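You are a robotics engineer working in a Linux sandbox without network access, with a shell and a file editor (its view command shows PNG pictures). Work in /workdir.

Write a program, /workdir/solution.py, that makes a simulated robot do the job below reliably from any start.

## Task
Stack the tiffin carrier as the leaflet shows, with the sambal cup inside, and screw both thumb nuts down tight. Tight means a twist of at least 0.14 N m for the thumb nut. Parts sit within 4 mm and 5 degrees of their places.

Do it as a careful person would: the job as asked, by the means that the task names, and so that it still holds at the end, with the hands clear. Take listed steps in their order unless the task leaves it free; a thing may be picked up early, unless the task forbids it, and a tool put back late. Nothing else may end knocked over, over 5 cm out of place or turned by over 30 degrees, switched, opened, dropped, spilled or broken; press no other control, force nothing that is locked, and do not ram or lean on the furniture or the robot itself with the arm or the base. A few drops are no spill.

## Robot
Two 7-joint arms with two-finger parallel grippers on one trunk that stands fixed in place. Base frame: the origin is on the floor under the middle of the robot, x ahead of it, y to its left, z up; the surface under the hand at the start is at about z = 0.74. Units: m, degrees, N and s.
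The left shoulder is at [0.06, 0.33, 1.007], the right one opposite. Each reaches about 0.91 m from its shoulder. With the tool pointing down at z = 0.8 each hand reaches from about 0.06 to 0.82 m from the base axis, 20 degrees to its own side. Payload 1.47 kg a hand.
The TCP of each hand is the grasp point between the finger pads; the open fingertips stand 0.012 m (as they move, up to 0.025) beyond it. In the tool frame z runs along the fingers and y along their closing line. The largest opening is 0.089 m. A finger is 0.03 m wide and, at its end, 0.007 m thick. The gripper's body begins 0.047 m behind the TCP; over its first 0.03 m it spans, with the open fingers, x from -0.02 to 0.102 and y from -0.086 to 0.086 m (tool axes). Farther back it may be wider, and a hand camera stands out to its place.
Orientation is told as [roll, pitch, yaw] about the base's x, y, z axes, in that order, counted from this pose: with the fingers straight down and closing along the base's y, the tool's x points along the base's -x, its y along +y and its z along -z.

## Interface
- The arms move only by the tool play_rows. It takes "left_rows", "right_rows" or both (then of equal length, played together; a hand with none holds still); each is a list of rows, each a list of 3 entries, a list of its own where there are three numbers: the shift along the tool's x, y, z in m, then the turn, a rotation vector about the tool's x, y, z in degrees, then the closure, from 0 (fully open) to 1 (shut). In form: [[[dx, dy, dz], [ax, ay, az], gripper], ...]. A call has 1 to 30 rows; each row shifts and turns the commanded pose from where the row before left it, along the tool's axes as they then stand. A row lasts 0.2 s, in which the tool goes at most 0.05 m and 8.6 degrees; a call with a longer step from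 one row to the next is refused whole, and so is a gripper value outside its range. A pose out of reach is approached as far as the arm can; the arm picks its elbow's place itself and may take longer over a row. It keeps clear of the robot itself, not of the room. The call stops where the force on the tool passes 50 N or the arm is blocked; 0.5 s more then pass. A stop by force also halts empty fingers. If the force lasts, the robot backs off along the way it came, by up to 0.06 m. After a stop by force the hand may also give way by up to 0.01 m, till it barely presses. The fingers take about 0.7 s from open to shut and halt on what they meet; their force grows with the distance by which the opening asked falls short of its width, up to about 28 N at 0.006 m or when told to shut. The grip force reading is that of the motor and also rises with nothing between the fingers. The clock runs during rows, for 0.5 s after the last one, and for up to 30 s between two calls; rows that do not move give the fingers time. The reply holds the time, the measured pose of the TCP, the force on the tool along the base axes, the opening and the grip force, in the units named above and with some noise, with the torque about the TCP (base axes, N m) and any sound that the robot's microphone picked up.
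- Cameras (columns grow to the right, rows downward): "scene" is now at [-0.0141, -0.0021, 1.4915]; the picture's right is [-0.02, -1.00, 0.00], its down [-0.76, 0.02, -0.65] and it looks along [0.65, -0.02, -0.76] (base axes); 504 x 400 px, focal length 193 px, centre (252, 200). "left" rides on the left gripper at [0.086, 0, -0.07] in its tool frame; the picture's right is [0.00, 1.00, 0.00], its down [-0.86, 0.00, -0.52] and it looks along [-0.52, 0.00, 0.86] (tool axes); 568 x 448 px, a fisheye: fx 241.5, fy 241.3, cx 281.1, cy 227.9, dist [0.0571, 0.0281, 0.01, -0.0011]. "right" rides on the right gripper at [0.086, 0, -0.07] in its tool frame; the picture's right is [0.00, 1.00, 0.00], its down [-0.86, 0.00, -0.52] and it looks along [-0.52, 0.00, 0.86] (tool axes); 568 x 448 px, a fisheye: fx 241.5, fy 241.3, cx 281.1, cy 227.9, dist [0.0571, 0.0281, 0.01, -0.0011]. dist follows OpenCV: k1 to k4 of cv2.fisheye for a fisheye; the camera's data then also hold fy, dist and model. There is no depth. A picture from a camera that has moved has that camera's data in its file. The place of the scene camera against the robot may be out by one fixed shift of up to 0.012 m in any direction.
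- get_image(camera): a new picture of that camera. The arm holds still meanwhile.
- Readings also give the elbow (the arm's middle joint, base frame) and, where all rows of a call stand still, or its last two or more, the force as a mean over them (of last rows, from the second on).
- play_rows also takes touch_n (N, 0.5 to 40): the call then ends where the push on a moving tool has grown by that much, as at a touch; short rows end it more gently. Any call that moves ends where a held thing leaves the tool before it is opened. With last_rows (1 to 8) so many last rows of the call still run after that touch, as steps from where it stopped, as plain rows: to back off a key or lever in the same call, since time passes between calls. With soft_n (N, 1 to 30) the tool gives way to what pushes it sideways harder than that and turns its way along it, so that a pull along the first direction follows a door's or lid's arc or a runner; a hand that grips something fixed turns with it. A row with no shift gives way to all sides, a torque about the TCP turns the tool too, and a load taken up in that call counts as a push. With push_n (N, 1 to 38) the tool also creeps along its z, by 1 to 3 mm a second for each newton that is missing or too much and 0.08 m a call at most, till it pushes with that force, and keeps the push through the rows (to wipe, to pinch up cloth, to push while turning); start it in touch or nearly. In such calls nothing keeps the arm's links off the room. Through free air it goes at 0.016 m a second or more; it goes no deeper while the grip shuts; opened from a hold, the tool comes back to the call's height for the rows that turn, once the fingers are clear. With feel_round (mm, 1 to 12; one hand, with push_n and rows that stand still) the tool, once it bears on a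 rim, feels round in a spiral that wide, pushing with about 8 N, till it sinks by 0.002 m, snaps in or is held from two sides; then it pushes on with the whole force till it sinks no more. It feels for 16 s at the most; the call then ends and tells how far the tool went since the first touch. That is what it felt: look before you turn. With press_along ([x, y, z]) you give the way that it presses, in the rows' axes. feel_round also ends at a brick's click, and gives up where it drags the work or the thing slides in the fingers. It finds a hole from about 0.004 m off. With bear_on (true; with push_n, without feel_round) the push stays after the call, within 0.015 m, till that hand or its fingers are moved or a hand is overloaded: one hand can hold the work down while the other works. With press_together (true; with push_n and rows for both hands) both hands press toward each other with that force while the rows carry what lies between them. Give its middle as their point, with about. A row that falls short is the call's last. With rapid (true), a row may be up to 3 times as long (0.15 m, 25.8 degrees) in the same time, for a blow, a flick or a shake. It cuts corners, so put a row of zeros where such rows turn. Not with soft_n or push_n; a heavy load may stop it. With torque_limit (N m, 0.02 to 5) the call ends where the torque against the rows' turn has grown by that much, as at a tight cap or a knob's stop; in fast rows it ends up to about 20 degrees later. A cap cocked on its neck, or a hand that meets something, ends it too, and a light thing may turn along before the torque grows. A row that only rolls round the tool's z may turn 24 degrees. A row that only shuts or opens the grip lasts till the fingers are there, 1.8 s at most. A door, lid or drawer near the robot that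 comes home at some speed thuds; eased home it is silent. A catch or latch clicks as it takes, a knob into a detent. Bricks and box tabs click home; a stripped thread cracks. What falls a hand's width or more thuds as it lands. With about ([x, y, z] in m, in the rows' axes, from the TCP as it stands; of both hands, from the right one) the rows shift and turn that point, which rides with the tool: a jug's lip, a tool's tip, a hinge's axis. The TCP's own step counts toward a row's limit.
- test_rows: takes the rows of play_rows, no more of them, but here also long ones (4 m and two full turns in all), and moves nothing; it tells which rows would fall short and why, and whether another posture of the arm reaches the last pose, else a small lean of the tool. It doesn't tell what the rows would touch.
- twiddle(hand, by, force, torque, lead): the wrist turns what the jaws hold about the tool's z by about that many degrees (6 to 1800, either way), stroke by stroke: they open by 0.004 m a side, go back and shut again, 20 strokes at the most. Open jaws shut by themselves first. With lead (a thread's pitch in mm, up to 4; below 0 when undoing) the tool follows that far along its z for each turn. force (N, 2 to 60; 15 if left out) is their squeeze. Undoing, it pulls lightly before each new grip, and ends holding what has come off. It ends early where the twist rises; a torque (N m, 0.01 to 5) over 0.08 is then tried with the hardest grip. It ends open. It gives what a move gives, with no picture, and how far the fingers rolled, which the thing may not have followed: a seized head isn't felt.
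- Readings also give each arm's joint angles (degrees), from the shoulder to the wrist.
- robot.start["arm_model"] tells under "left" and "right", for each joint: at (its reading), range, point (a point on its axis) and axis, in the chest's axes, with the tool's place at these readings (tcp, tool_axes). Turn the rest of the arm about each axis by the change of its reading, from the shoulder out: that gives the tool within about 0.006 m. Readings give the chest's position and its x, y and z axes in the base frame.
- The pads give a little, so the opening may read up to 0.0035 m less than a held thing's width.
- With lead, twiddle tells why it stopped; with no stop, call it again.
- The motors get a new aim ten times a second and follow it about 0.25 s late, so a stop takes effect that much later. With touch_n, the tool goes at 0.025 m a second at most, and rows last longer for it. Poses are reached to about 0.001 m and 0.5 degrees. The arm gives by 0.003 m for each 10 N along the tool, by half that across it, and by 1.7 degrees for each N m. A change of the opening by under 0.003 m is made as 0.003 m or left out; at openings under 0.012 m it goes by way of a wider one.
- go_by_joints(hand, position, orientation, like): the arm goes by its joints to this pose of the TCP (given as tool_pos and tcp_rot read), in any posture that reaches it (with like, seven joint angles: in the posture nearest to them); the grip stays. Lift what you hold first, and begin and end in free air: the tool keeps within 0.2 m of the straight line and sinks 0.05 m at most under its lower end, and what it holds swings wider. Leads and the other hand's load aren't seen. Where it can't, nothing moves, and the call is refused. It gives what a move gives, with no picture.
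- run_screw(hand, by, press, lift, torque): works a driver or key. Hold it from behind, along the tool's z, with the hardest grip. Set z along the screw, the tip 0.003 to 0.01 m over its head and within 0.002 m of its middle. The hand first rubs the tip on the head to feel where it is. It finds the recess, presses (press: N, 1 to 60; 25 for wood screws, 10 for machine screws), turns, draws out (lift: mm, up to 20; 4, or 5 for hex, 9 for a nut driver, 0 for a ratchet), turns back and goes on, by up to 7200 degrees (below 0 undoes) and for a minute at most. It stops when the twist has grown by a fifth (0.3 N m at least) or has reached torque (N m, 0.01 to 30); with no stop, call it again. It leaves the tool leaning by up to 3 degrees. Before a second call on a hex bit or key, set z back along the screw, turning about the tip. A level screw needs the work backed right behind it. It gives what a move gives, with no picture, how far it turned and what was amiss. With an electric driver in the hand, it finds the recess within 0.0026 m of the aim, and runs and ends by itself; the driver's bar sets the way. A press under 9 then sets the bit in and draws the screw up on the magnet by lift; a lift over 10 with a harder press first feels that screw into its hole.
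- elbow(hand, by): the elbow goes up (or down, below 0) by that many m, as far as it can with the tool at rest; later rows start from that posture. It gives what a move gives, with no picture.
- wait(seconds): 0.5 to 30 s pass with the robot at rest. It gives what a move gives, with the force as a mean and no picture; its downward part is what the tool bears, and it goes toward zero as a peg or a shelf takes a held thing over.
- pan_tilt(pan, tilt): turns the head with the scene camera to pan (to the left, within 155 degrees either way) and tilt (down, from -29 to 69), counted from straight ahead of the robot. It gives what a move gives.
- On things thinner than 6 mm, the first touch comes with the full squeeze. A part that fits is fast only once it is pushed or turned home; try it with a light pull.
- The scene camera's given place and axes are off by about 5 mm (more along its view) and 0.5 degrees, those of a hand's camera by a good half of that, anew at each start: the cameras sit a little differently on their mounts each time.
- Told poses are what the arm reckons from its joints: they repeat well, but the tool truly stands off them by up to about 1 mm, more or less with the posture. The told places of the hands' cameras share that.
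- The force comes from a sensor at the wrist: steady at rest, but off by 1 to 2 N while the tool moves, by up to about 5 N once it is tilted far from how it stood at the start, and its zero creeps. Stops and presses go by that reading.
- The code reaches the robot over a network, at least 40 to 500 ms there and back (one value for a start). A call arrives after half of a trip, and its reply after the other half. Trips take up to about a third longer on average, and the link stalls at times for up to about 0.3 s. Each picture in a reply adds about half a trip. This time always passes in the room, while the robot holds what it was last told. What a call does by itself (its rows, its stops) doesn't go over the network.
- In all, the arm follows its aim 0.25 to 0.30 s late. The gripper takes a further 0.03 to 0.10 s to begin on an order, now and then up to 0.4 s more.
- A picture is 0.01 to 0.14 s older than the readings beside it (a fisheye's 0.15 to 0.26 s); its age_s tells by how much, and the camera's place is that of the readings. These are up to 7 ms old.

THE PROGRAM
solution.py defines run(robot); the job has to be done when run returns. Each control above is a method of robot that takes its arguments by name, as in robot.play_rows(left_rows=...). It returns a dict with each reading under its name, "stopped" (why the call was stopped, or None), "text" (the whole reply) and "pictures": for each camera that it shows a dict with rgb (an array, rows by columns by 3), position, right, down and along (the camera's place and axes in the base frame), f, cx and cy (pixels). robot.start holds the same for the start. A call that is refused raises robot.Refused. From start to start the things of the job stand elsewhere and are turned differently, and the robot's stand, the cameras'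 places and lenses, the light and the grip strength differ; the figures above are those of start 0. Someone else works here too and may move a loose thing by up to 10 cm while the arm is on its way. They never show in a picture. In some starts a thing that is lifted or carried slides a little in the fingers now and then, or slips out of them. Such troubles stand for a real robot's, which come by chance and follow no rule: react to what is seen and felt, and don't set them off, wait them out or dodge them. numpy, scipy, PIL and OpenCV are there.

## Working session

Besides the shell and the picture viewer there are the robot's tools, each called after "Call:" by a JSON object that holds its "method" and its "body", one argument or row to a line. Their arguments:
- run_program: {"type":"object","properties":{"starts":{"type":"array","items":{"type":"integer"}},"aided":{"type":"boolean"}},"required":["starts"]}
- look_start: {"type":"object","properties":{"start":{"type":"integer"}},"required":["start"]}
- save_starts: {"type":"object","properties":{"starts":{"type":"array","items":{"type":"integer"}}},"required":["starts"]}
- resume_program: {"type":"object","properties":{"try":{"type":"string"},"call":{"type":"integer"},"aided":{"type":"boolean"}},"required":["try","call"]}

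Start 0 reads:
time: 0.0
left_tool_pos: [0.4273, 0.1781, 0.9996]
left_tcp_rot: [0.0, 0.0, -0.1]
left_wrist_force: [0.0, 0.0, 0.0]
left_wrist_torque: [0.0, 0.0, 0.0]
left_opening: 0.0887
left_gripper_force: 0.0
left_joint angles: [38.7, -15.6, -14.7, 127.1, -4.2, 68.0, -153.9]
left_elbow: [0.0451, 0.3589, 1.3031]
right_tool_pos: [0.4774, -0.1356, 1.0033]
right_tcp_rot: [0.0, 0.0, 0.0]
right_wrist_force: [0.0, 0.0, 0.0]
right_wrist_torque: [0.0, 0.0, 0.0]
right_opening: 0.0887
right_gripper_force: 0.1
right_joint angles: [22.3, -3.0, 2.6, 114.3, 0.1, 68.7, -155.1]
right_elbow: [0.0931, -0.3141, 1.3021]
chest position: [0.0001, -0.0001, 1.0071]
chest axes: [[1.0, -0.0004, 0.0], [0.0004, 1.0, 0.0], [0.0, 0.0, 1.0]]
head pan, tilt: [-1.4, 49.2]
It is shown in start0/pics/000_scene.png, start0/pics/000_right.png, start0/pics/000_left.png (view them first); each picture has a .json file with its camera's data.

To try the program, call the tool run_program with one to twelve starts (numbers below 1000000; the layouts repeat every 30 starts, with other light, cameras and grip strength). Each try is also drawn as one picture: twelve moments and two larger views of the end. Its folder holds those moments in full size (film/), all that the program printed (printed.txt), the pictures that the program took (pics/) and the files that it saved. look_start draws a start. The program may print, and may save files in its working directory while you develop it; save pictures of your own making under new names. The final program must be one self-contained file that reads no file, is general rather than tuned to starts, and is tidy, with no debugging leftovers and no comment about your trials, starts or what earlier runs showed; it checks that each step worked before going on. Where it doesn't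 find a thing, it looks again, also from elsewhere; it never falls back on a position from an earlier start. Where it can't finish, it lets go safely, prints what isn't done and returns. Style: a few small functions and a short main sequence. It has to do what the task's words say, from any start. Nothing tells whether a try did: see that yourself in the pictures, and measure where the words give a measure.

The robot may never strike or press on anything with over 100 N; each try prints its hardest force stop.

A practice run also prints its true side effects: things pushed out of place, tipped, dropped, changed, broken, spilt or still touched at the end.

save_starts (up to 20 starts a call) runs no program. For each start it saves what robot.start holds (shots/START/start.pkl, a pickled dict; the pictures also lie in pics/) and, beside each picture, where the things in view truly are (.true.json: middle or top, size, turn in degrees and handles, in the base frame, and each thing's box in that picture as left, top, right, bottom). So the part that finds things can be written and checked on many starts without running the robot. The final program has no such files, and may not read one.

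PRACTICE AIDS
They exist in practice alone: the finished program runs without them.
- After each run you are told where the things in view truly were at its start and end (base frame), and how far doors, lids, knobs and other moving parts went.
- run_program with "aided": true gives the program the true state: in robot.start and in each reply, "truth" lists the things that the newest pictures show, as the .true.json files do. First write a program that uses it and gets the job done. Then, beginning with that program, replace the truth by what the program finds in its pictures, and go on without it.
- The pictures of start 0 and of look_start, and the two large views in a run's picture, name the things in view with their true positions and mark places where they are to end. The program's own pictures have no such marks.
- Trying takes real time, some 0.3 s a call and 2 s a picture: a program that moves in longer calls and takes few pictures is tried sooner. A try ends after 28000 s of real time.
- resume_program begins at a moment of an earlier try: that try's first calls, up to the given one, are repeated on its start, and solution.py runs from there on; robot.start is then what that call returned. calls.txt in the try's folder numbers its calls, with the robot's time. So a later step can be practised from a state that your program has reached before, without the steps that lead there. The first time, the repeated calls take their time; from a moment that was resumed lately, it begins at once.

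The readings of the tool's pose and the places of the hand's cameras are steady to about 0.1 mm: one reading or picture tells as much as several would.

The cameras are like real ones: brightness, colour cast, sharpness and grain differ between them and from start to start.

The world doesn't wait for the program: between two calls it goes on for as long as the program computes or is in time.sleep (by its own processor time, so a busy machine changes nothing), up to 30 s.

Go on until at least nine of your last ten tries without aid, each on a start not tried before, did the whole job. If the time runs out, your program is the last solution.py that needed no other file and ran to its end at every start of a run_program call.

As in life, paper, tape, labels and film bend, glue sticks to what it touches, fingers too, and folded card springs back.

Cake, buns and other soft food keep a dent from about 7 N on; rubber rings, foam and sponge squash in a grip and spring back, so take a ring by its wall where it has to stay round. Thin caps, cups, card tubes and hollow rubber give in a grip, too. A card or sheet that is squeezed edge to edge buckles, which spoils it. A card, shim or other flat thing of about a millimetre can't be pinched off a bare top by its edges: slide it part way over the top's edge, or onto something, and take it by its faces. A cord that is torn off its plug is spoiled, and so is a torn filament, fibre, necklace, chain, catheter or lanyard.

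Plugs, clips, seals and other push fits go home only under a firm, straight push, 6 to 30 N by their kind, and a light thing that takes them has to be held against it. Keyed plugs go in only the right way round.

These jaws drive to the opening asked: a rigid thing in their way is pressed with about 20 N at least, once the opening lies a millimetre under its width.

```bash
cd /workdir; ls -laR . | head -50; nproc; free -g; python3 -c "import numpy, scipy, cv2, PIL; print(numpy.__version__, scipy.__version__, cv2.__version__, PIL.__version__)"
```

```text
.:
total 16
drwxr-xr-x  4 agent agent 4096 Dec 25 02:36 .
drwxr-xr-x 22 root  root  4096 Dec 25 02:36 ..
drwxr-xr-x  2 agent agent 4096 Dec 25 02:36 pics
drwxr-xr-x  3 agent agent 4096 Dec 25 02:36 start0

./pics:
total 8
drwxr-xr-x 2 agent agent 4096 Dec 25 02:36 .
drwxr-xr-x 4 agent agent 4096 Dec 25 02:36 ..

./start0:
total 12
drwxr-xr-x 3 agent agent 4096 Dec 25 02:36 .
drwxr-xr-x 4 agent agent 4096 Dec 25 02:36 ..
drwxr-xr-x 2 agent agent 4096 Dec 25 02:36 pics

./start0/pics:
total 1060
drwxr-xr-x 2 agent agent   4096 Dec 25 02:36 .
drwxr-xr-x 3 agent agent   4096 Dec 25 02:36 ..
-rw-r--r-- 1 agent agent    269 Jan  1  1970 000_left.json
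-rw-r--r-- 1 agent agent 378282 Jan  1  1970 000_left.png
-rw-r--r-- 1 agent agent    269 Jan  1  1970 000_right.json
-rw-r--r-- 1 agent agent 350411 Jan  1  1970 000_right.png
-rw-r--r-- 1 agent agent    201 Jan  1  1970 000_scene.json
-rw-r--r-- 1 agent agent 331300 Jan  1  1970 000_scene.png
2
               total        used        free      shared  buff/cache   available
Mem:               3           0           3           0           0           3
Swap:              0           0           0
2.3.5 1.16.1 4.12.0 12.3.0
```

View /workdir/start0/pics/000_scene.png

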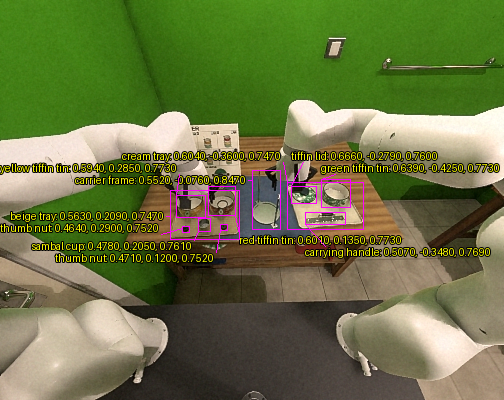

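View /workdir/start0/pics/000_right.png

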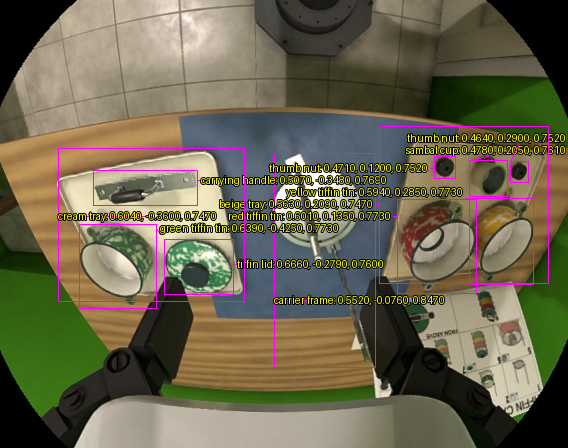

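View /workdir/start0/pics/000_left.png

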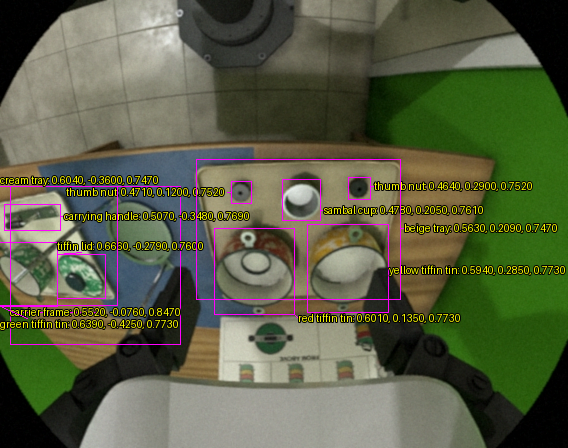

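Call:
{"method": "save_starts", "body": {
  "starts": [0,1,2,3,4,5,6,7,8,9,10,11,12,13,14,15,16,17,18,19]
}}

```text
shots/0: start.pkl, pics/000_scene.true.json, pics/000_right.true.json, pics/000_left.true.json
shots/1: start.pkl, pics/000_scene.true.json, pics/000_right.true.json, pics/000_left.true.json
shots/2: start.pkl, pics/000_scene.true.json, pics/000_right.true.json, pics/000_left.true.json
shots/3: start.pkl, pics/000_scene.true.json, pics/000_right.true.json, pics/000_left.true.json
shots/4: start.pkl, pics/000_scene.true.json, pics/000_right.true.json, pics/000_left.true.json
shots/5: start.pkl, pics/000_scene.true.json, pics/000_right.true.json, pics/000_left.true.json
shots/6: start.pkl, pics/000_scene.true.json, pics/000_right.true.json, pics/000_left.true.json
shots/7: start.pkl, pics/000_scene.true.json, pics/000_right.true.json, pics/000_left.true.json
shots/8: start.pkl, pics/000_scene.true.json, pics/000_right.true.json, pics/000_left.true.json
shots/9: start.pkl, pics/000_scene.true.json, pics/000_right.true.json, pics/000_left.true.json
shots/10: start.pkl, pics/000_scene.true.json, pics/000_right.true.json, pics/000_left.true.json
shots/11: start.pkl, pics/000_scene.true.json, pics/000_right.true.json, pics/000_left.true.json
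shots/12: start.pkl, pics/000_scene.true.json, pics/000_right.true.json, pics/000_left.true.json
shots/13: start.pkl, pics/000_scene.true.json, pics/000_right.true.json, pics/000_left.true.json
shots/14: start.pkl, pics/000_scene.true.json, pics/000_right.true.json, pics/000_left.true.json
shots/15: start.pkl, pics/000_scene.true.json, pics/000_right.true.json, pics/000_left.true.json
shots/16: start.pkl, pics/000_scene.true.json, pics/000_right.true.json, pics/000_left.true.json
shots/17: start.pkl, pics/000_scene.true.json, pics/000_right.true.json, pics/000_left.true.json
shots/18: start.pkl, pics/000_scene.true.json, pics/000_right.true.json, pics/000_left.true.json
shots/19: start.pkl, pics/000_scene.true.json, pics/000_right.true.json, pics/000_left.true.json
```

```bash
cd /workdir; cat start0/pics/*.json
```

```text
{"position": [0.3398, 0.1772, 1.0703], "right": [0.002, 1.0, -0.0013], "down": [0.8558, -0.001, 0.5174], "along": [0.5174, -0.0022, -0.8558], "f": 241.5, "cx": 281.1, "cy": 227.9, "fy": 241.3, "dist": [0.0571, 0.0281, 0.01, -0.0011], "model": "fisheye", "age_s": 0.206}{"position": [0.3914, -0.1358, 1.0736], "right": [0.0017, 1.0, -0.0013], "down": [0.8554, -0.0009, 0.518], "along": [0.518, -0.002, -0.8554], "f": 241.5, "cx": 281.1, "cy": 227.9, "fy": 241.3, "dist": [0.0571, 0.0281, 0.01, -0.0011], "model": "fisheye", "age_s": 0.213}{"position": [-0.0141, -0.0021, 1.4915], "right": [-0.0247, -0.9997, 0.0], "down": [-0.7563, 0.0187, -0.6539], "along": [0.6537, -0.0162, -0.7565], "f": 192.7, "cx": 252.0, "cy": 200.0, "age_s": 0.132}
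```

Call:
{"method": "save_starts", "body": {
  "starts": [20,21,22,23,24,25,26,27,28,29]
}}

```text
shots/20: start.pkl, pics/000_scene.true.json, pics/000_right.true.json, pics/000_left.true.json
shots/21: start.pkl, pics/000_scene.true.json, pics/000_right.true.json, pics/000_left.true.json
shots/22: start.pkl, pics/000_scene.true.json, pics/000_right.true.json, pics/000_left.true.json
shots/23: start.pkl, pics/000_scene.true.json, pics/000_right.true.json, pics/000_left.true.json
shots/24: start.pkl, pics/000_scene.true.json, pics/000_right.true.json, pics/000_left.true.json
shots/25: start.pkl, pics/000_scene.true.json, pics/000_right.true.json, pics/000_left.true.json
shots/26: start.pkl, pics/000_scene.true.json, pics/000_right.true.json, pics/000_left.true.json
shots/27: start.pkl, pics/000_scene.true.json, pics/000_right.true.json, pics/000_left.true.json
shots/28: start.pkl, pics/000_scene.true.json, pics/000_right.true.json, pics/000_left.true.json
shots/29: start.pkl, pics/000_scene.true.json, pics/000_right.true.json, pics/000_left.true.json
```

```bash
cd /workdir; ls shots/0 shots/0/pics; cat shots/0/pics/000_scene.true.json; echo; python3 -c "
import pickle
s=pickle.load(open('shots/0/start.pkl','rb'))
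for k,v in s.items():
    if k=='pictures':
        for c,p in v.items(): print(c,{a:(b.shape if a=='rgb' else b) for a,b in p.items()})
    else: print(k,':',v)
"
```

```text
shots/0:
pics
start.pkl

shots/0/pics:
000_left.json
000_left.png
000_left.true.json
000_right.json
000_right.png
000_right.true.json
000_scene.json
000_scene.png
000_scene.true.json
{"time_s": 0.0, "things": [{"name": "carrier frame", "centre": [0.552, -0.076, 0.847], "size": [0.18, 0.132, 0.213], "yaw": -154.0, "tilt": 0, "foot_top_z": [0.74, 0.953], "box": [252, 170, 280, 229]}, {"name": "green tiffin tin", "centre": [0.639, -0.425, 0.773], "size": [0.176, 0.125, 0.058], "yaw": 5.0, "tilt": 0, "foot_top_z": [0.744, 0.802], "box": [321, 179, 350, 207]}, {"name": "yellow tiffin tin", "centre": [0.594, 0.285, 0.773], "size": [0.176, 0.125, 0.058], "yaw": 2.0, "tilt": 0, "foot_top_z": [0.744, 0.802], "box": [176, 195, 205, 217]}, {"name": "red tiffin tin", "centre": [0.601, 0.135, 0.773], "size": [0.176, 0.125, 0.058], "yaw": 2.0, "tilt": 0, "foot_top_z": [0.744, 0.802], "box": [208, 186, 235, 215]}, {"name": "sambal cup", "centre": [0.478, 0.205, 0.761], "size": [0.052, 0.052, 0.034], "yaw": -178.0, "tilt": 0, "foot_top_z": [0.744, 0.778], "box": [198, 218, 210, 231]}, {"name": "tiffin lid", "centre": [0.666, -0.279, 0.76], "size": [0.125, 0.125, 0.032], "yaw": -176.0, "tilt": 0, "foot_top_z": [0.744, 0.776], "box": [291, 186, 316, 203]}, {"name": "carrying handle", "centre": [0.507, -0.348, 0.769], "size": [0.182, 0.026, 0.051], "yaw": -85.0, "tilt": 0, "foot_top_z": [0.744, 0.794], "box": [305, 212, 345, 224]}, {"name": "thumb nut", "centre": [0.464, 0.29, 0.752], "size": [0.028, 0.028, 0.016], "yaw": -178.0, "tilt": 0, "foot_top_z": [0.744, 0.76], "box": [182, 226, 189, 232]}, {"name": "thumb nut",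 "centre": [0.471, 0.12, 0.752], "size": [0.028, 0.028, 0.016], "yaw": -178.0, "tilt": 0, "foot_top_z": [0.744, 0.76], "box": [220, 224, 227, 230]}, {"name": "beige tray", "centre": [0.563, 0.209, 0.747], "size": [0.3, 0.27, 0.014], "yaw": -88.0, "tilt": 0, "foot_top_z": [0.74, 0.754], "box": [170, 190, 239, 239]}, {"name": "cream tray", "centre": [0.604, -0.36, 0.747], "size": [0.3, 0.27, 0.014], "yaw": -85.0, "tilt": 0, "foot_top_z": [0.74, 0.754], "box": [287, 182, 363, 229]}]}
stopped : None
text : time: 0.0
left_tool_pos: [0.4273, 0.1781, 0.9996]
left_tcp_rot: [0.0, 0.0, -0.1]
left_wrist_force: [0.0, 0.0, 0.0]
left_wrist_torque: [0.0, 0.0, 0.0]
left_opening: 0.0887
left_gripper_force: 0.0
left_joint angles: [38.7, -15.6, -14.7, 127.1, -4.2, 68.0, -153.9]
left_elbow: [0.0451, 0.3589, 1.3031]
right_tool_pos: [0.4774, -0.1356, 1.0033]
right_tcp_rot: [0.0, 0.0, 0.0]
right_wrist_force: [0.0, 0.0, 0.0]
right_wrist_torque: [0.0, 0.0, 0.0]
right_opening: 0.0887
right_gripper_force: 0.1
right_joint angles: [22.3, -3.0, 2.6, 114.3, 0.1, 68.7, -155.1]
right_elbow: [0.0931, -0.3141, 1.3021]
chest position: [0.0001, -0.0001, 1.0071]
chest axes: [[1.0, -0.0004, 0.0], [0.0004, 1.0, 0.0], [0.0, 0.0, 1.0]]
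head pan, tilt: [-1.4, 49.2]
time : 0.0
left_tool_pos : [0.4273, 0.1781, 0.9996]
left_tcp_rot : [0.0, 0.0, -0.1]
left_wrist_force : [0.0, 0.0, 0.0]
left_wrist_torque : [0.0, 0.0, 0.0]
left_opening : 0.0887
left_gripper_force : 0.0
left_joint angles : [38.7, -15.6, -14.7, 127.1, -4.2, 68.0, -153.9]
left_elbow : [0.0451, 0.3589, 1.3031]
right_tool_pos : [0.4774, -0.1356, 1.0033]
right_tcp_rot : [0.0, 0.0, 0.0]
right_wrist_force : [0.0, 0.0, 0.0]
right_wrist_torque : [0.0, 0.0, 0.0]
right_opening : 0.0887
right_gripper_force : 0.1
right_joint angles : [22.3, -3.0, 2.6, 114.3, 0.1, 68.7, -155.1]
right_elbow : [0.0931, -0.3141, 1.3021]
chest position : [0.0001, -0.0001, 1.0071]
chest axes : [[1.0, -0.0004, 0.0], [0.0004, 1.0, 0.0], [0.0, 0.0, 1.0]]
head pan, tilt : [-1.4, 49.2]
scene {'position': array([-0.0141, -0.0021,  1.4915]), 'right': array([-0.0247, -0.9997,  0.    ]), 'down': array([-0.7563,  0.0187, -0.6539]), 'along': array([ 0.6537, -0.0162, -0.7565]), 'f': 192.7, 'cx': 252.0, 'cy': 200.0, 'age_s': 0.132, 'rgb': (400, 504, 3)}
right {'position': array([ 0.3914, -0.1358,  1.0736]), 'right': array([ 0.0017,  1.    , -0.0013]), 'down': array([ 0.8554, -0.0009,  0.518 ]), 'along': array([ 0.518 , -0.002 , -0.8554]), 'f': 241.5, 'cx': 281.1, 'cy': 227.9, 'fy': 241.3, 'dist': array([ 0.0571,  0.0281,  0.01  , -0.0011]), 'model': 'fisheye', 'age_s': 0.213, 'rgb': (448, 568, 3)}
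left {'position': array([0.3398, 0.1772, 1.0703]), 'right': array([ 0.002 ,  1.    , -0.0013]), 'down': array([ 0.8558, -0.001 ,  0.5174]), 'along': array([ 0.5174, -0.0022, -0.8558]), 'f': 241.5, 'cx': 281.1, 'cy': 227.9, 'fy': 241.3, 'dist': array([ 0.0571,  0.0281,  0.01  , -0.0011]), 'model': 'fisheye', 'age_s': 0.206, 'rgb': (448, 568, 3)}
arm_model : {'left': {'at': [38.71, -15.58, -14.71, 127.11, -4.21, 68.05, -153.94], 'range': [[-175.0, 175.0], [-116.0, 118.0], [-175.0, 175.0], [-3.0, 181.0], [-175.0, 175.0], [-95.0, 178.0], [-175.0, 175.0]], 'point': [[0.06, 0.33, 0.0], [0.06, 0.33, 0.0], [-0.0014, 0.3792, 0.2822], [0.0451, 0.359, 0.2959], [0.3588, 0.2117, 0.2394], [0.3588, 0.2117, 0.2394], [0.427, 0.1783, 0.1424]], 'axis': [[0.0, 0.0, -1.0], [0.6254, 0.7803, 0.0], [0.2096, -0.168, -0.9633], [0.414, 0.9077, -0.0682], [-0.8328, 0.408, 0.3741], [0.4399, 0.8981, -0.0002], [0.0003, 0.0, 1.0]], 'slides': [False, False, False, False, False, False, False], 'tcp': [0.427, 0.1782, -0.0074], 'tool_axes': [[-1.0, 0.0006, 0.0003], [0.0006, 1.0, 0.0], [-0.0003, 0.0, -1.0]]}, 'right': {'at': [22.35, -2.99, 2.59, 114.28, 0.13, 68.68, -155.1], 'range': [[-175.0, 175.0], [-116.0, 118.0], [-175.0, 175.0], [-3.0, 181.0], [-175.0, 175.0], [-95.0, 178.0], [-175.0, 175.0]], 'point': [[0.06, -0.33, 0.0], [0.06, -0.33, 0.0], [0.0459, -0.3358, 0.2926], [0.0934, -0.3137, 0.2953], [0.4084, -0.1674, 0.2432], [0.4084, -0.1674, 0.2432], [0.4774, -0.1355, 0.1462]], 'axis': [[0.0, 0.0, 1.0], [-0.3802, 0.9249, 0.0], [-0.0482, -0.0198, 0.9986], [-0.4215, 0.9068, -0.0024], [0.8453, 0.392, -0.3632], [-0.4208, 0.9071, -0.0003], [0.0005, -0.0001, -1.0]], 'slides': [False, False, False, False, False, False, False], 'tcp': [0.4774, -0.1355, -0.0036], 'tool_axes': [[-1.0, 0.0002, -0.0005], [0.0002, 1.0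, -0.0001], [0.0005, -0.0001, -1.0]]}}
```

```bash
cd /workdir; mkdir -p dev view; cat > dev/montage.py <<'E'
import pickle, numpy as np, cv2, sys
def mont(starts,name):
    rows=[]
    for s in starts:
        st=pickle.load(open(f'shots/{s}/start.pkl','rb'))
        ims=[]
        for c in ['scene','left','right']:
            im=st['pictures'][c]['rgb'][:,:,::-1].copy()
            im=cv2.copyMakeBorder(im,0,448-im.shape[0],0,0,cv2.BORDER_CONSTANT)
            cv2.putText(im,f'{s} {c}',(5,20),0,0.6,(0,255,255),2)
            ims.append(im)
        rows.append(np.hstack(ims))
    cv2.imwrite(name,np.vstack(rows))
for i in range(10): mont(range(3*i,3*i+3),f'view/m{i}.png')
E
python3 dev/montage.py
python3 - <<'E'
import json,pickle
for s in range(30):
    th={}
    for c in ['scene','left','right']:
        for t in json.load(open(f'/workdir/shots/{s}/pics/000_{c}.true.json'))['things']:
            th[(t['name'],tuple(t['centre']))]=t
    st=pickle.load(open(f'/workdir/shots/{s}/start.pkl','rb'))
    print('==',s,st['left_tool_pos'],st['right_tool_pos'],st['left_tcp_rot'],st['right_tcp_rot'],st['chest position'],st['head pan, tilt'])
    if s<8:
      for k,t in sorted(th.items()): print('   ',t['name'],t['centre'],t['size'],t['yaw'],t['tilt'],t['foot_top_z'])
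E
```

```text
== 0 [0.4273, 0.1781, 0.9996] [0.4774, -0.1356, 1.0033] [0.0, 0.0, -0.1] [0.0, 0.0, 0.0] [0.0001, -0.0001, 1.0071] [-1.4, 49.2]
    beige tray [0.563, 0.209, 0.747] [0.3, 0.27, 0.014] -88.0 0 [0.74, 0.754]
    carrier frame [0.552, -0.076, 0.847] [0.18, 0.132, 0.213] -154.0 0 [0.74, 0.953]
    carrying handle [0.507, -0.348, 0.769] [0.182, 0.026, 0.051] -85.0 0 [0.744, 0.794]
    cream tray [0.604, -0.36, 0.747] [0.3, 0.27, 0.014] -85.0 0 [0.74, 0.754]
    green tiffin tin [0.639, -0.425, 0.773] [0.176, 0.125, 0.058] 5.0 0 [0.744, 0.802]
    red tiffin tin [0.601, 0.135, 0.773] [0.176, 0.125, 0.058] 2.0 0 [0.744, 0.802]
    sambal cup [0.478, 0.205, 0.761] [0.052, 0.052, 0.034] -178.0 0 [0.744, 0.778]
    thumb nut [0.464, 0.29, 0.752] [0.028, 0.028, 0.016] -178.0 0 [0.744, 0.76]
    thumb nut [0.471, 0.12, 0.752] [0.028, 0.028, 0.016] -178.0 0 [0.744, 0.76]
    tiffin lid [0.666, -0.279, 0.76] [0.125, 0.125, 0.032] -176.0 0 [0.744, 0.776]
    yellow tiffin tin [0.594, 0.285, 0.773] [0.176, 0.125, 0.058] 2.0 0 [0.744, 0.802]
== 1 [0.4329, 0.1623, 1.0215] [0.4434, -0.1325, 1.0412] [0.0, 0.0, 0.1] [-0.1, 0.0, 0.0] [-0.0001, 0.0001, 1.007] [-1.5, 48.0]
    beige tray [0.57, 0.212, 0.747] [0.3, 0.27, 0.014] -90.0 0 [0.74, 0.754]
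    carrier frame [0.586, -0.065, 0.847] [0.18, 0.132, 0.213] 20.0 0 [0.74, 0.953]
    carrying handle [0.503, -0.343, 0.769] [0.182, 0.026, 0.051] -86.0 0 [0.744, 0.794]
    cream tray [0.599, -0.355, 0.747] [0.3, 0.27, 0.014] -86.0 0 [0.74, 0.754]
    green tiffin tin [0.634, -0.421, 0.773] [0.176, 0.125, 0.058] 4.0 0 [0.744, 0.802]
    red tiffin tin [0.605, 0.136, 0.773] [0.176, 0.125, 0.058] 0.0 0 [0.744, 0.802]
    sambal cup [0.485, 0.212, 0.761] [0.052, 0.052, 0.034] 180.0 0 [0.744, 0.778]
    thumb nut [0.475, 0.127, 0.752] [0.028, 0.028, 0.016] 180.0 0 [0.744, 0.76]
    thumb nut [0.475, 0.297, 0.752] [0.028, 0.028, 0.016] 180.0 0 [0.744, 0.76]
    tiffin lid [0.648, -0.276, 0.76] [0.125, 0.125, 0.032] -176.0 0 [0.744, 0.776]
    yellow tiffin tin [0.605, 0.286, 0.773] [0.176, 0.125, 0.058] 0.0 0 [0.744, 0.802]
== 2 [0.4331, 0.3121, 1.0348] [0.4586, -0.0628, 1.0447] [0.0, 0.0, 0.0] [-0.1, 0.1, -0.1] [0.0, 0.0001, 1.0068] [0.7, 48.5]
    beige tray [0.677, 0.309, 0.747] [0.3, 0.27, 0.014] -87.0 0 [0.74, 0.754]
    carrier frame [0.666, 0.022, 0.847] [0.18, 0.132, 0.213] 170.0 0 [0.74, 0.953]
    carrying handle [0.598, -0.234, 0.769] [0.182, 0.026, 0.051] -87.0 0 [0.744, 0.794]
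    cream tray [0.694, -0.249, 0.747] [0.3, 0.27, 0.014] -87.0 0 [0.74, 0.754]
    green tiffin tin [0.727, -0.316, 0.773] [0.176, 0.125, 0.058] 3.0 0 [0.744, 0.802]
    red tiffin tin [0.717, 0.236, 0.773] [0.176, 0.125, 0.058] 3.0 0 [0.744, 0.802]
    sambal cup [0.592, 0.304, 0.761] [0.052, 0.052, 0.034] -177.0 0 [0.744, 0.778]
    thumb nut [0.577, 0.388, 0.752] [0.028, 0.028, 0.016] -177.0 0 [0.744, 0.76]
    thumb nut [0.584, 0.185, 0.752] [0.028, 0.028, 0.016] 31.0 0 [0.744, 0.76]
    tiffin lid [0.745, -0.172, 0.76] [0.125, 0.125, 0.032] -177.0 0 [0.744, 0.776]
    yellow tiffin tin [0.708, 0.386, 0.773] [0.176, 0.125, 0.058] 3.0 0 [0.744, 0.802]
== 3 [0.4636, 0.2323, 1.0326] [0.4347, -0.1588, 1.0512] [0.0, -0.1, -0.1] [-0.1, 0.0, -0.1] [-0.0001, 0.0, 1.0071] [-4.1, 38.2]
    beige tray [0.678, 0.219, 0.747] [0.3, 0.27, 0.014] -89.0 0 [0.74, 0.754]
    carrier frame [0.649, -0.058, 0.847] [0.18, 0.132, 0.213] 133.0 0 [0.74, 0.953]
    carrying handle [0.602, -0.32, 0.769] [0.182, 0.026, 0.051] -94.0 0 [0.744, 0.794]
    cream tray [0.696, -0.346, 0.747] [0.3, 0.27, 0.014] -94.0 0 [0.74, 0.754]
    green tiffin tin [0.722, -0.415, 0.773] [0.176, 0.125, 0.058] -4.0 0 [0.744, 0.802]
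    red tiffin tin [0.714, 0.145, 0.773] [0.176, 0.125, 0.058] 1.0 0 [0.744, 0.802]
    sambal cup [0.593, 0.218, 0.761] [0.052, 0.052, 0.034] -179.0 0 [0.744, 0.778]
    thumb nut [0.582, 0.303, 0.752] [0.028, 0.028, 0.016] -179.0 0 [0.744, 0.76]
    thumb nut [0.584, 0.133, 0.752] [0.028, 0.028, 0.016] -179.0 0 [0.744, 0.76]
    tiffin lid [0.755, -0.274, 0.76] [0.125, 0.125, 0.032] 176.0 0 [0.744, 0.776]
    yellow tiffin tin [0.712, 0.295, 0.773] [0.176, 0.125, 0.058] 1.0 0 [0.744, 0.802]
== 4 [0.42, 0.1951, 1.0201] [0.4277, -0.1766, 1.0746] [0.1, 0.0, 0.0] [0.0, 0.0, -0.1] [-0.0, 0.0001, 1.0069] [-8.3, 47.5]
    beige tray [0.621, 0.216, 0.747] [0.3, 0.27, 0.014] -92.0 0 [0.74, 0.754]
    carrier frame [0.696, -0.089, 0.847] [0.18, 0.132, 0.213] 167.0 0 [0.74, 0.953]
    carrying handle [0.534, -0.323, 0.769] [0.182, 0.026, 0.051] -95.0 0 [0.744, 0.794]
    cream tray [0.628, -0.35, 0.747] [0.3, 0.27, 0.014] -95.0 0 [0.74, 0.754]
    green tiffin tin [0.652, -0.421, 0.773] [0.176, 0.125, 0.058] -5.0 0 [0.744, 0.802]
    red tiffin tin [0.653, 0.14, 0.773] [0.176, 0.125, 0.058] -2.0 0 [0.744, 0.802]
    sambal cup [0.537, 0.22, 0.761] [0.052, 0.052, 0.034] 178.0 0 [0.744, 0.778]
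    thumb nut [0.523, 0.135, 0.752] [0.028, 0.028, 0.016] 178.0 0 [0.744, 0.76]
    thumb nut [0.53, 0.305, 0.752] [0.028, 0.028, 0.016] 178.0 0 [0.744, 0.76]
    tiffin lid [0.688, -0.28, 0.76] [0.125, 0.125, 0.032] 175.0 0 [0.744, 0.776]
    yellow tiffin tin [0.66, 0.29, 0.773] [0.176, 0.125, 0.058] -2.0 0 [0.744, 0.802]
== 5 [0.4429, 0.2608, 1.0016] [0.3819, -0.0871, 1.078] [0.0, 0.0, 0.0] [0.0, 0.0, 0.0] [0.0001, -0.0003, 1.007] [2.3, 46.5]
    beige tray [0.623, 0.274, 0.747] [0.3, 0.27, 0.014] -89.0 0 [0.74, 0.754]
    carrier frame [0.66, -0.015, 0.847] [0.18, 0.132, 0.213] -77.0 0 [0.74, 0.953]
    carrying handle [0.56, -0.295, 0.769] [0.182, 0.026, 0.051] -83.0 0 [0.744, 0.794]
    green tiffin tin [0.695, -0.366, 0.773] [0.176, 0.125, 0.058] 7.0 0 [0.744, 0.802]
    red tiffin tin [0.659, 0.199, 0.773] [0.176, 0.125, 0.058] 1.0 0 [0.744, 0.802]
    sambal cup [0.538, 0.273, 0.761] [0.052, 0.052, 0.034] -179.0 0 [0.744, 0.778]
    thumb nut [0.527, 0.358, 0.752] [0.028, 0.028, 0.016] -179.0 0 [0.744, 0.76]
    thumb nut [0.537, 0.14, 0.752] [0.028, 0.028, 0.016] -18.0 0 [0.744, 0.76]
    tiffin lid [0.701, -0.221, 0.76] [0.125, 0.125, 0.032] -173.0 0 [0.744, 0.776]
    yellow tiffin tin [0.657, 0.349, 0.773] [0.176, 0.125, 0.058] 1.0 0 [0.744, 0.802]
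== 6 [0.3498, 0.1756, 1.0971] [0.4013, -0.2298, 1.0838] [0.0, 0.0, -0.1] [0.0, 0.0, 0.0] [-0.0, -0.0001, 1.007] [-7.3, 48.7]
    carrier frame [0.645, -0.113, 0.847] [0.18, 0.132, 0.213] -139.0 0 [0.74, 0.953]
    carrying handle [0.585, -0.38, 0.769] [0.182, 0.026, 0.051] -90.0 0 [0.744, 0.794]
    green tiffin tin [0.71, -0.468, 0.773] [0.176, 0.125, 0.058] 0.0 0 [0.744, 0.802]
    red tiffin tin [0.715, 0.095, 0.773] [0.176, 0.125, 0.058] 0.0 0 [0.744, 0.802]
    sambal cup [0.595, 0.17, 0.761] [0.052, 0.052, 0.034] 180.0 0 [0.744, 0.778]
    thumb nut [0.555, 0.337, 0.748] [0.028, 0.028, 0.016] -103.0 0 [0.74, 0.756]
    thumb nut [0.585, 0.085, 0.752] [0.028, 0.028, 0.016] 180.0 0 [0.744, 0.76]
    tiffin lid [0.735, -0.325, 0.76] [0.125, 0.125, 0.032] 180.0 0 [0.744, 0.776]
    yellow tiffin tin [0.715, 0.245, 0.773] [0.176, 0.125, 0.058] 0.0 0 [0.744, 0.802]
== 7 [0.3947, 0.2418, 1.1031] [0.4465, -0.1212, 1.0344] [0.0, 0.0, 0.0] [0.0, 0.0, 0.0] [-0.0002, -0.0001, 1.007] [2.1, 45.4]
    beige tray [0.63, 0.27, 0.747] [0.3, 0.27, 0.014] -90.0 0 [0.74, 0.754]
    carrier frame [0.634, -0.009, 0.847] [0.18, 0.132, 0.213] 59.0 0 [0.74, 0.953]
    carrying handle [0.534, -0.276, 0.769] [0.182, 0.026, 0.051] -93.0 0 [0.744, 0.794]
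    cream tray [0.628, -0.301, 0.747] [0.3, 0.27, 0.014] -93.0 0 [0.74, 0.754]
    green tiffin tin [0.655, -0.37, 0.773] [0.176, 0.125, 0.058] -3.0 0 [0.744, 0.802]
    red tiffin tin [0.665, 0.195, 0.773] [0.176, 0.125, 0.058] 0.0 0 [0.744, 0.802]
    sambal cup [0.545, 0.27, 0.761] [0.052, 0.052, 0.034] 180.0 0 [0.744, 0.778]
    thumb nut [0.515, 0.44, 0.748] [0.028, 0.028, 0.016] -91.0 0 [0.74, 0.756]
    thumb nut [0.535, 0.185, 0.752] [0.028, 0.028, 0.016] 180.0 0 [0.744, 0.76]
    tiffin lid [0.687, -0.229, 0.76] [0.125, 0.125, 0.032] 177.0 0 [0.744, 0.776]
    yellow tiffin tin [0.665, 0.345, 0.773] [0.176, 0.125, 0.058] 0.0 0 [0.744, 0.802]
== 8 [0.2137, 0.5804, 1.0617] [0.3858, -0.068, 1.1024] [0.0, 0.0, 0.0] [0.0, -0.2, 0.1] [0.0001, -0.0, 1.007] [3.3, 47.5]
== 9 [0.4308, 0.2885, 1.0223] [0.3829, -0.0803, 1.1002] [0.0, 0.1, -0.1] [0.0, 0.0, -0.1] [-0.0, -0.0002, 1.0072] [2.7, 44.7]
== 10 [0.4568, 0.2955, 1.0065] [0.4801, -0.1248, 1.0252] [0.0, 0.0, 0.0] [0.0, 0.0, 0.1] [0.0001, 0.0001, 1.007] [7.2, 44.5]
== 11 [0.4613, 0.3064, 0.9999] [0.4943, -0.6082, 0.9951] [0.0, -0.1, 0.0] [0.1, 0.0, -0.2] [0.0, 0.0003, 1.0072] [0.7, 48.1]
== 12 [0.4095, 0.2155, 1.0487] [0.4477, -0.6706, 1.0453] [0.1, 0.1, 0.0] [0.0, 0.0, 0.0] [-0.0, 0.0001, 1.0072] [-5.3, 54.5]
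== 13 [0.405, 0.2239, 1.0899] [0.4549, -0.0852, 1.0429] [-0.1, -0.1, 0.0] [0.1, 0.0, -0.1] [-0.0001, -0.0001, 1.0071] [-3.1, 44.7]
== 14 [0.4432, 0.2518, 1.0502] [0.4466, -0.6712, 1.0446] [-0.1, 0.0, 0.0] [0.2, 0.0, 0.1] [0.0001, -0.0002, 1.0069] [-6.9, 41.6]
== 15 [0.4329, 0.1629, 1.0345] [0.4304, -0.1706, 1.0244] [0.1, 0.0, -0.2] [0.0, 0.0, -0.1] [-0.0, -0.0002, 1.007] [5.7, 43.5]
== 16 [0.4635, 0.3499, 1.0672] [0.5105, -0.0925, 1.0045] [-0.1, -0.1, -0.1] [0.0, -0.1, 0.0] [0.0, -0.0001, 1.007] [8.2, 47.1]
== 17 [0.4545, 0.2803, 1.0318] [0.375, -0.1114, 1.0685] [0.0, 0.0, 0.0] [0.0, 0.1, -0.1] [-0.0001, 0.0, 1.007] [-1.5, 45.3]
== 18 [0.4038, 0.314, 1.0473] [0.3895, -0.0381, 1.0992] [0.0, 0.0, 0.0] [0.0, 0.0, 0.0] [0.0, 0.0, 1.0068] [-0.7, 37.9]
== 19 [0.3579, 0.2932, 1.0881] [0.3776, -0.1056, 1.0795] [0.2, -0.1, 0.0] [0.0, 0.0, -0.2] [0.0001, 0.0, 1.007] [3.3, 47.5]
== 20 [0.3706, 0.2773, 1.105] [0.4622, -0.0246, 1.0469] [0.0, 0.0, 0.0] [0.0, 0.0, 0.0] [-0.0001, -0.0, 1.007] [7.2, 47.2]
== 21 [0.3432, 0.1888, 1.1053] [0.3725, -0.1213, 1.0813] [0.0, 0.0, -0.1] [0.0, 0.0, 0.0] [-0.0, -0.0001, 1.0068] [1.5, 45.7]
== 22 [0.4418, 0.3553, 1.0819] [0.3785, -0.1004, 1.0906] [-0.1, 0.1, 0.0] [0.0, 0.0, 0.0] [0.0001, -0.0001, 1.007] [3.0, 45.1]
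== 23 [0.3806, 0.2636, 1.075] [0.3811, -0.0922, 1.068] [-0.1, 0.0, 0.0] [-0.2, 0.0, -0.1] [0.0001, 0.0001, 1.0069] [3.5, 45.1]
== 24 [0.4748, 0.4306, 1.0273] [0.4571, -0.0719, 1.0323] [0.0, 0.0, -0.1] [0.0, 0.0, 0.0] [-0.0001, -0.0, 1.0069] [6.3, 45.8]
== 25 [0.4185, 0.1978, 1.0819] [0.444, -0.1298, 1.0125] [0.0, 0.0, 0.0] [0.0, 0.0, 0.0] [-0.0001, -0.0001, 1.0071] [-2.0, 41.7]
== 26 [0.4329, 0.1637, 1.0359] [0.4336, -0.1616, 1.0114] [-0.1, 0.0, 0.0] [0.0, 0.0, -0.1] [0.0001, 0.0001, 1.0068] [-6.3, 42.4]
== 27 [0.4141, 0.2065, 1.091] [0.4361, -0.1545, 1.0597] [0.0, 0.1, 0.0] [0.0, -0.1, -0.1] [0.0002, -0.0, 1.0071] [1.9, 49.7]
== 28 [0.4461, 0.1215, 0.9981] [0.4314, -0.1681, 1.0648] [0.0, 0.0, 0.0] [0.0, -0.1, 0.0] [-0.0001, -0.0001, 1.007] [-5.1, 47.9]
== 29 [0.4037, 0.2265, 1.0415] [0.3867, -0.0622, 1.0719] [0.0, 0.0, 0.0] [0.0, 0.0, -0.1] [0.0001, 0.0001, 1.007] [-1.5, 45.9]
```

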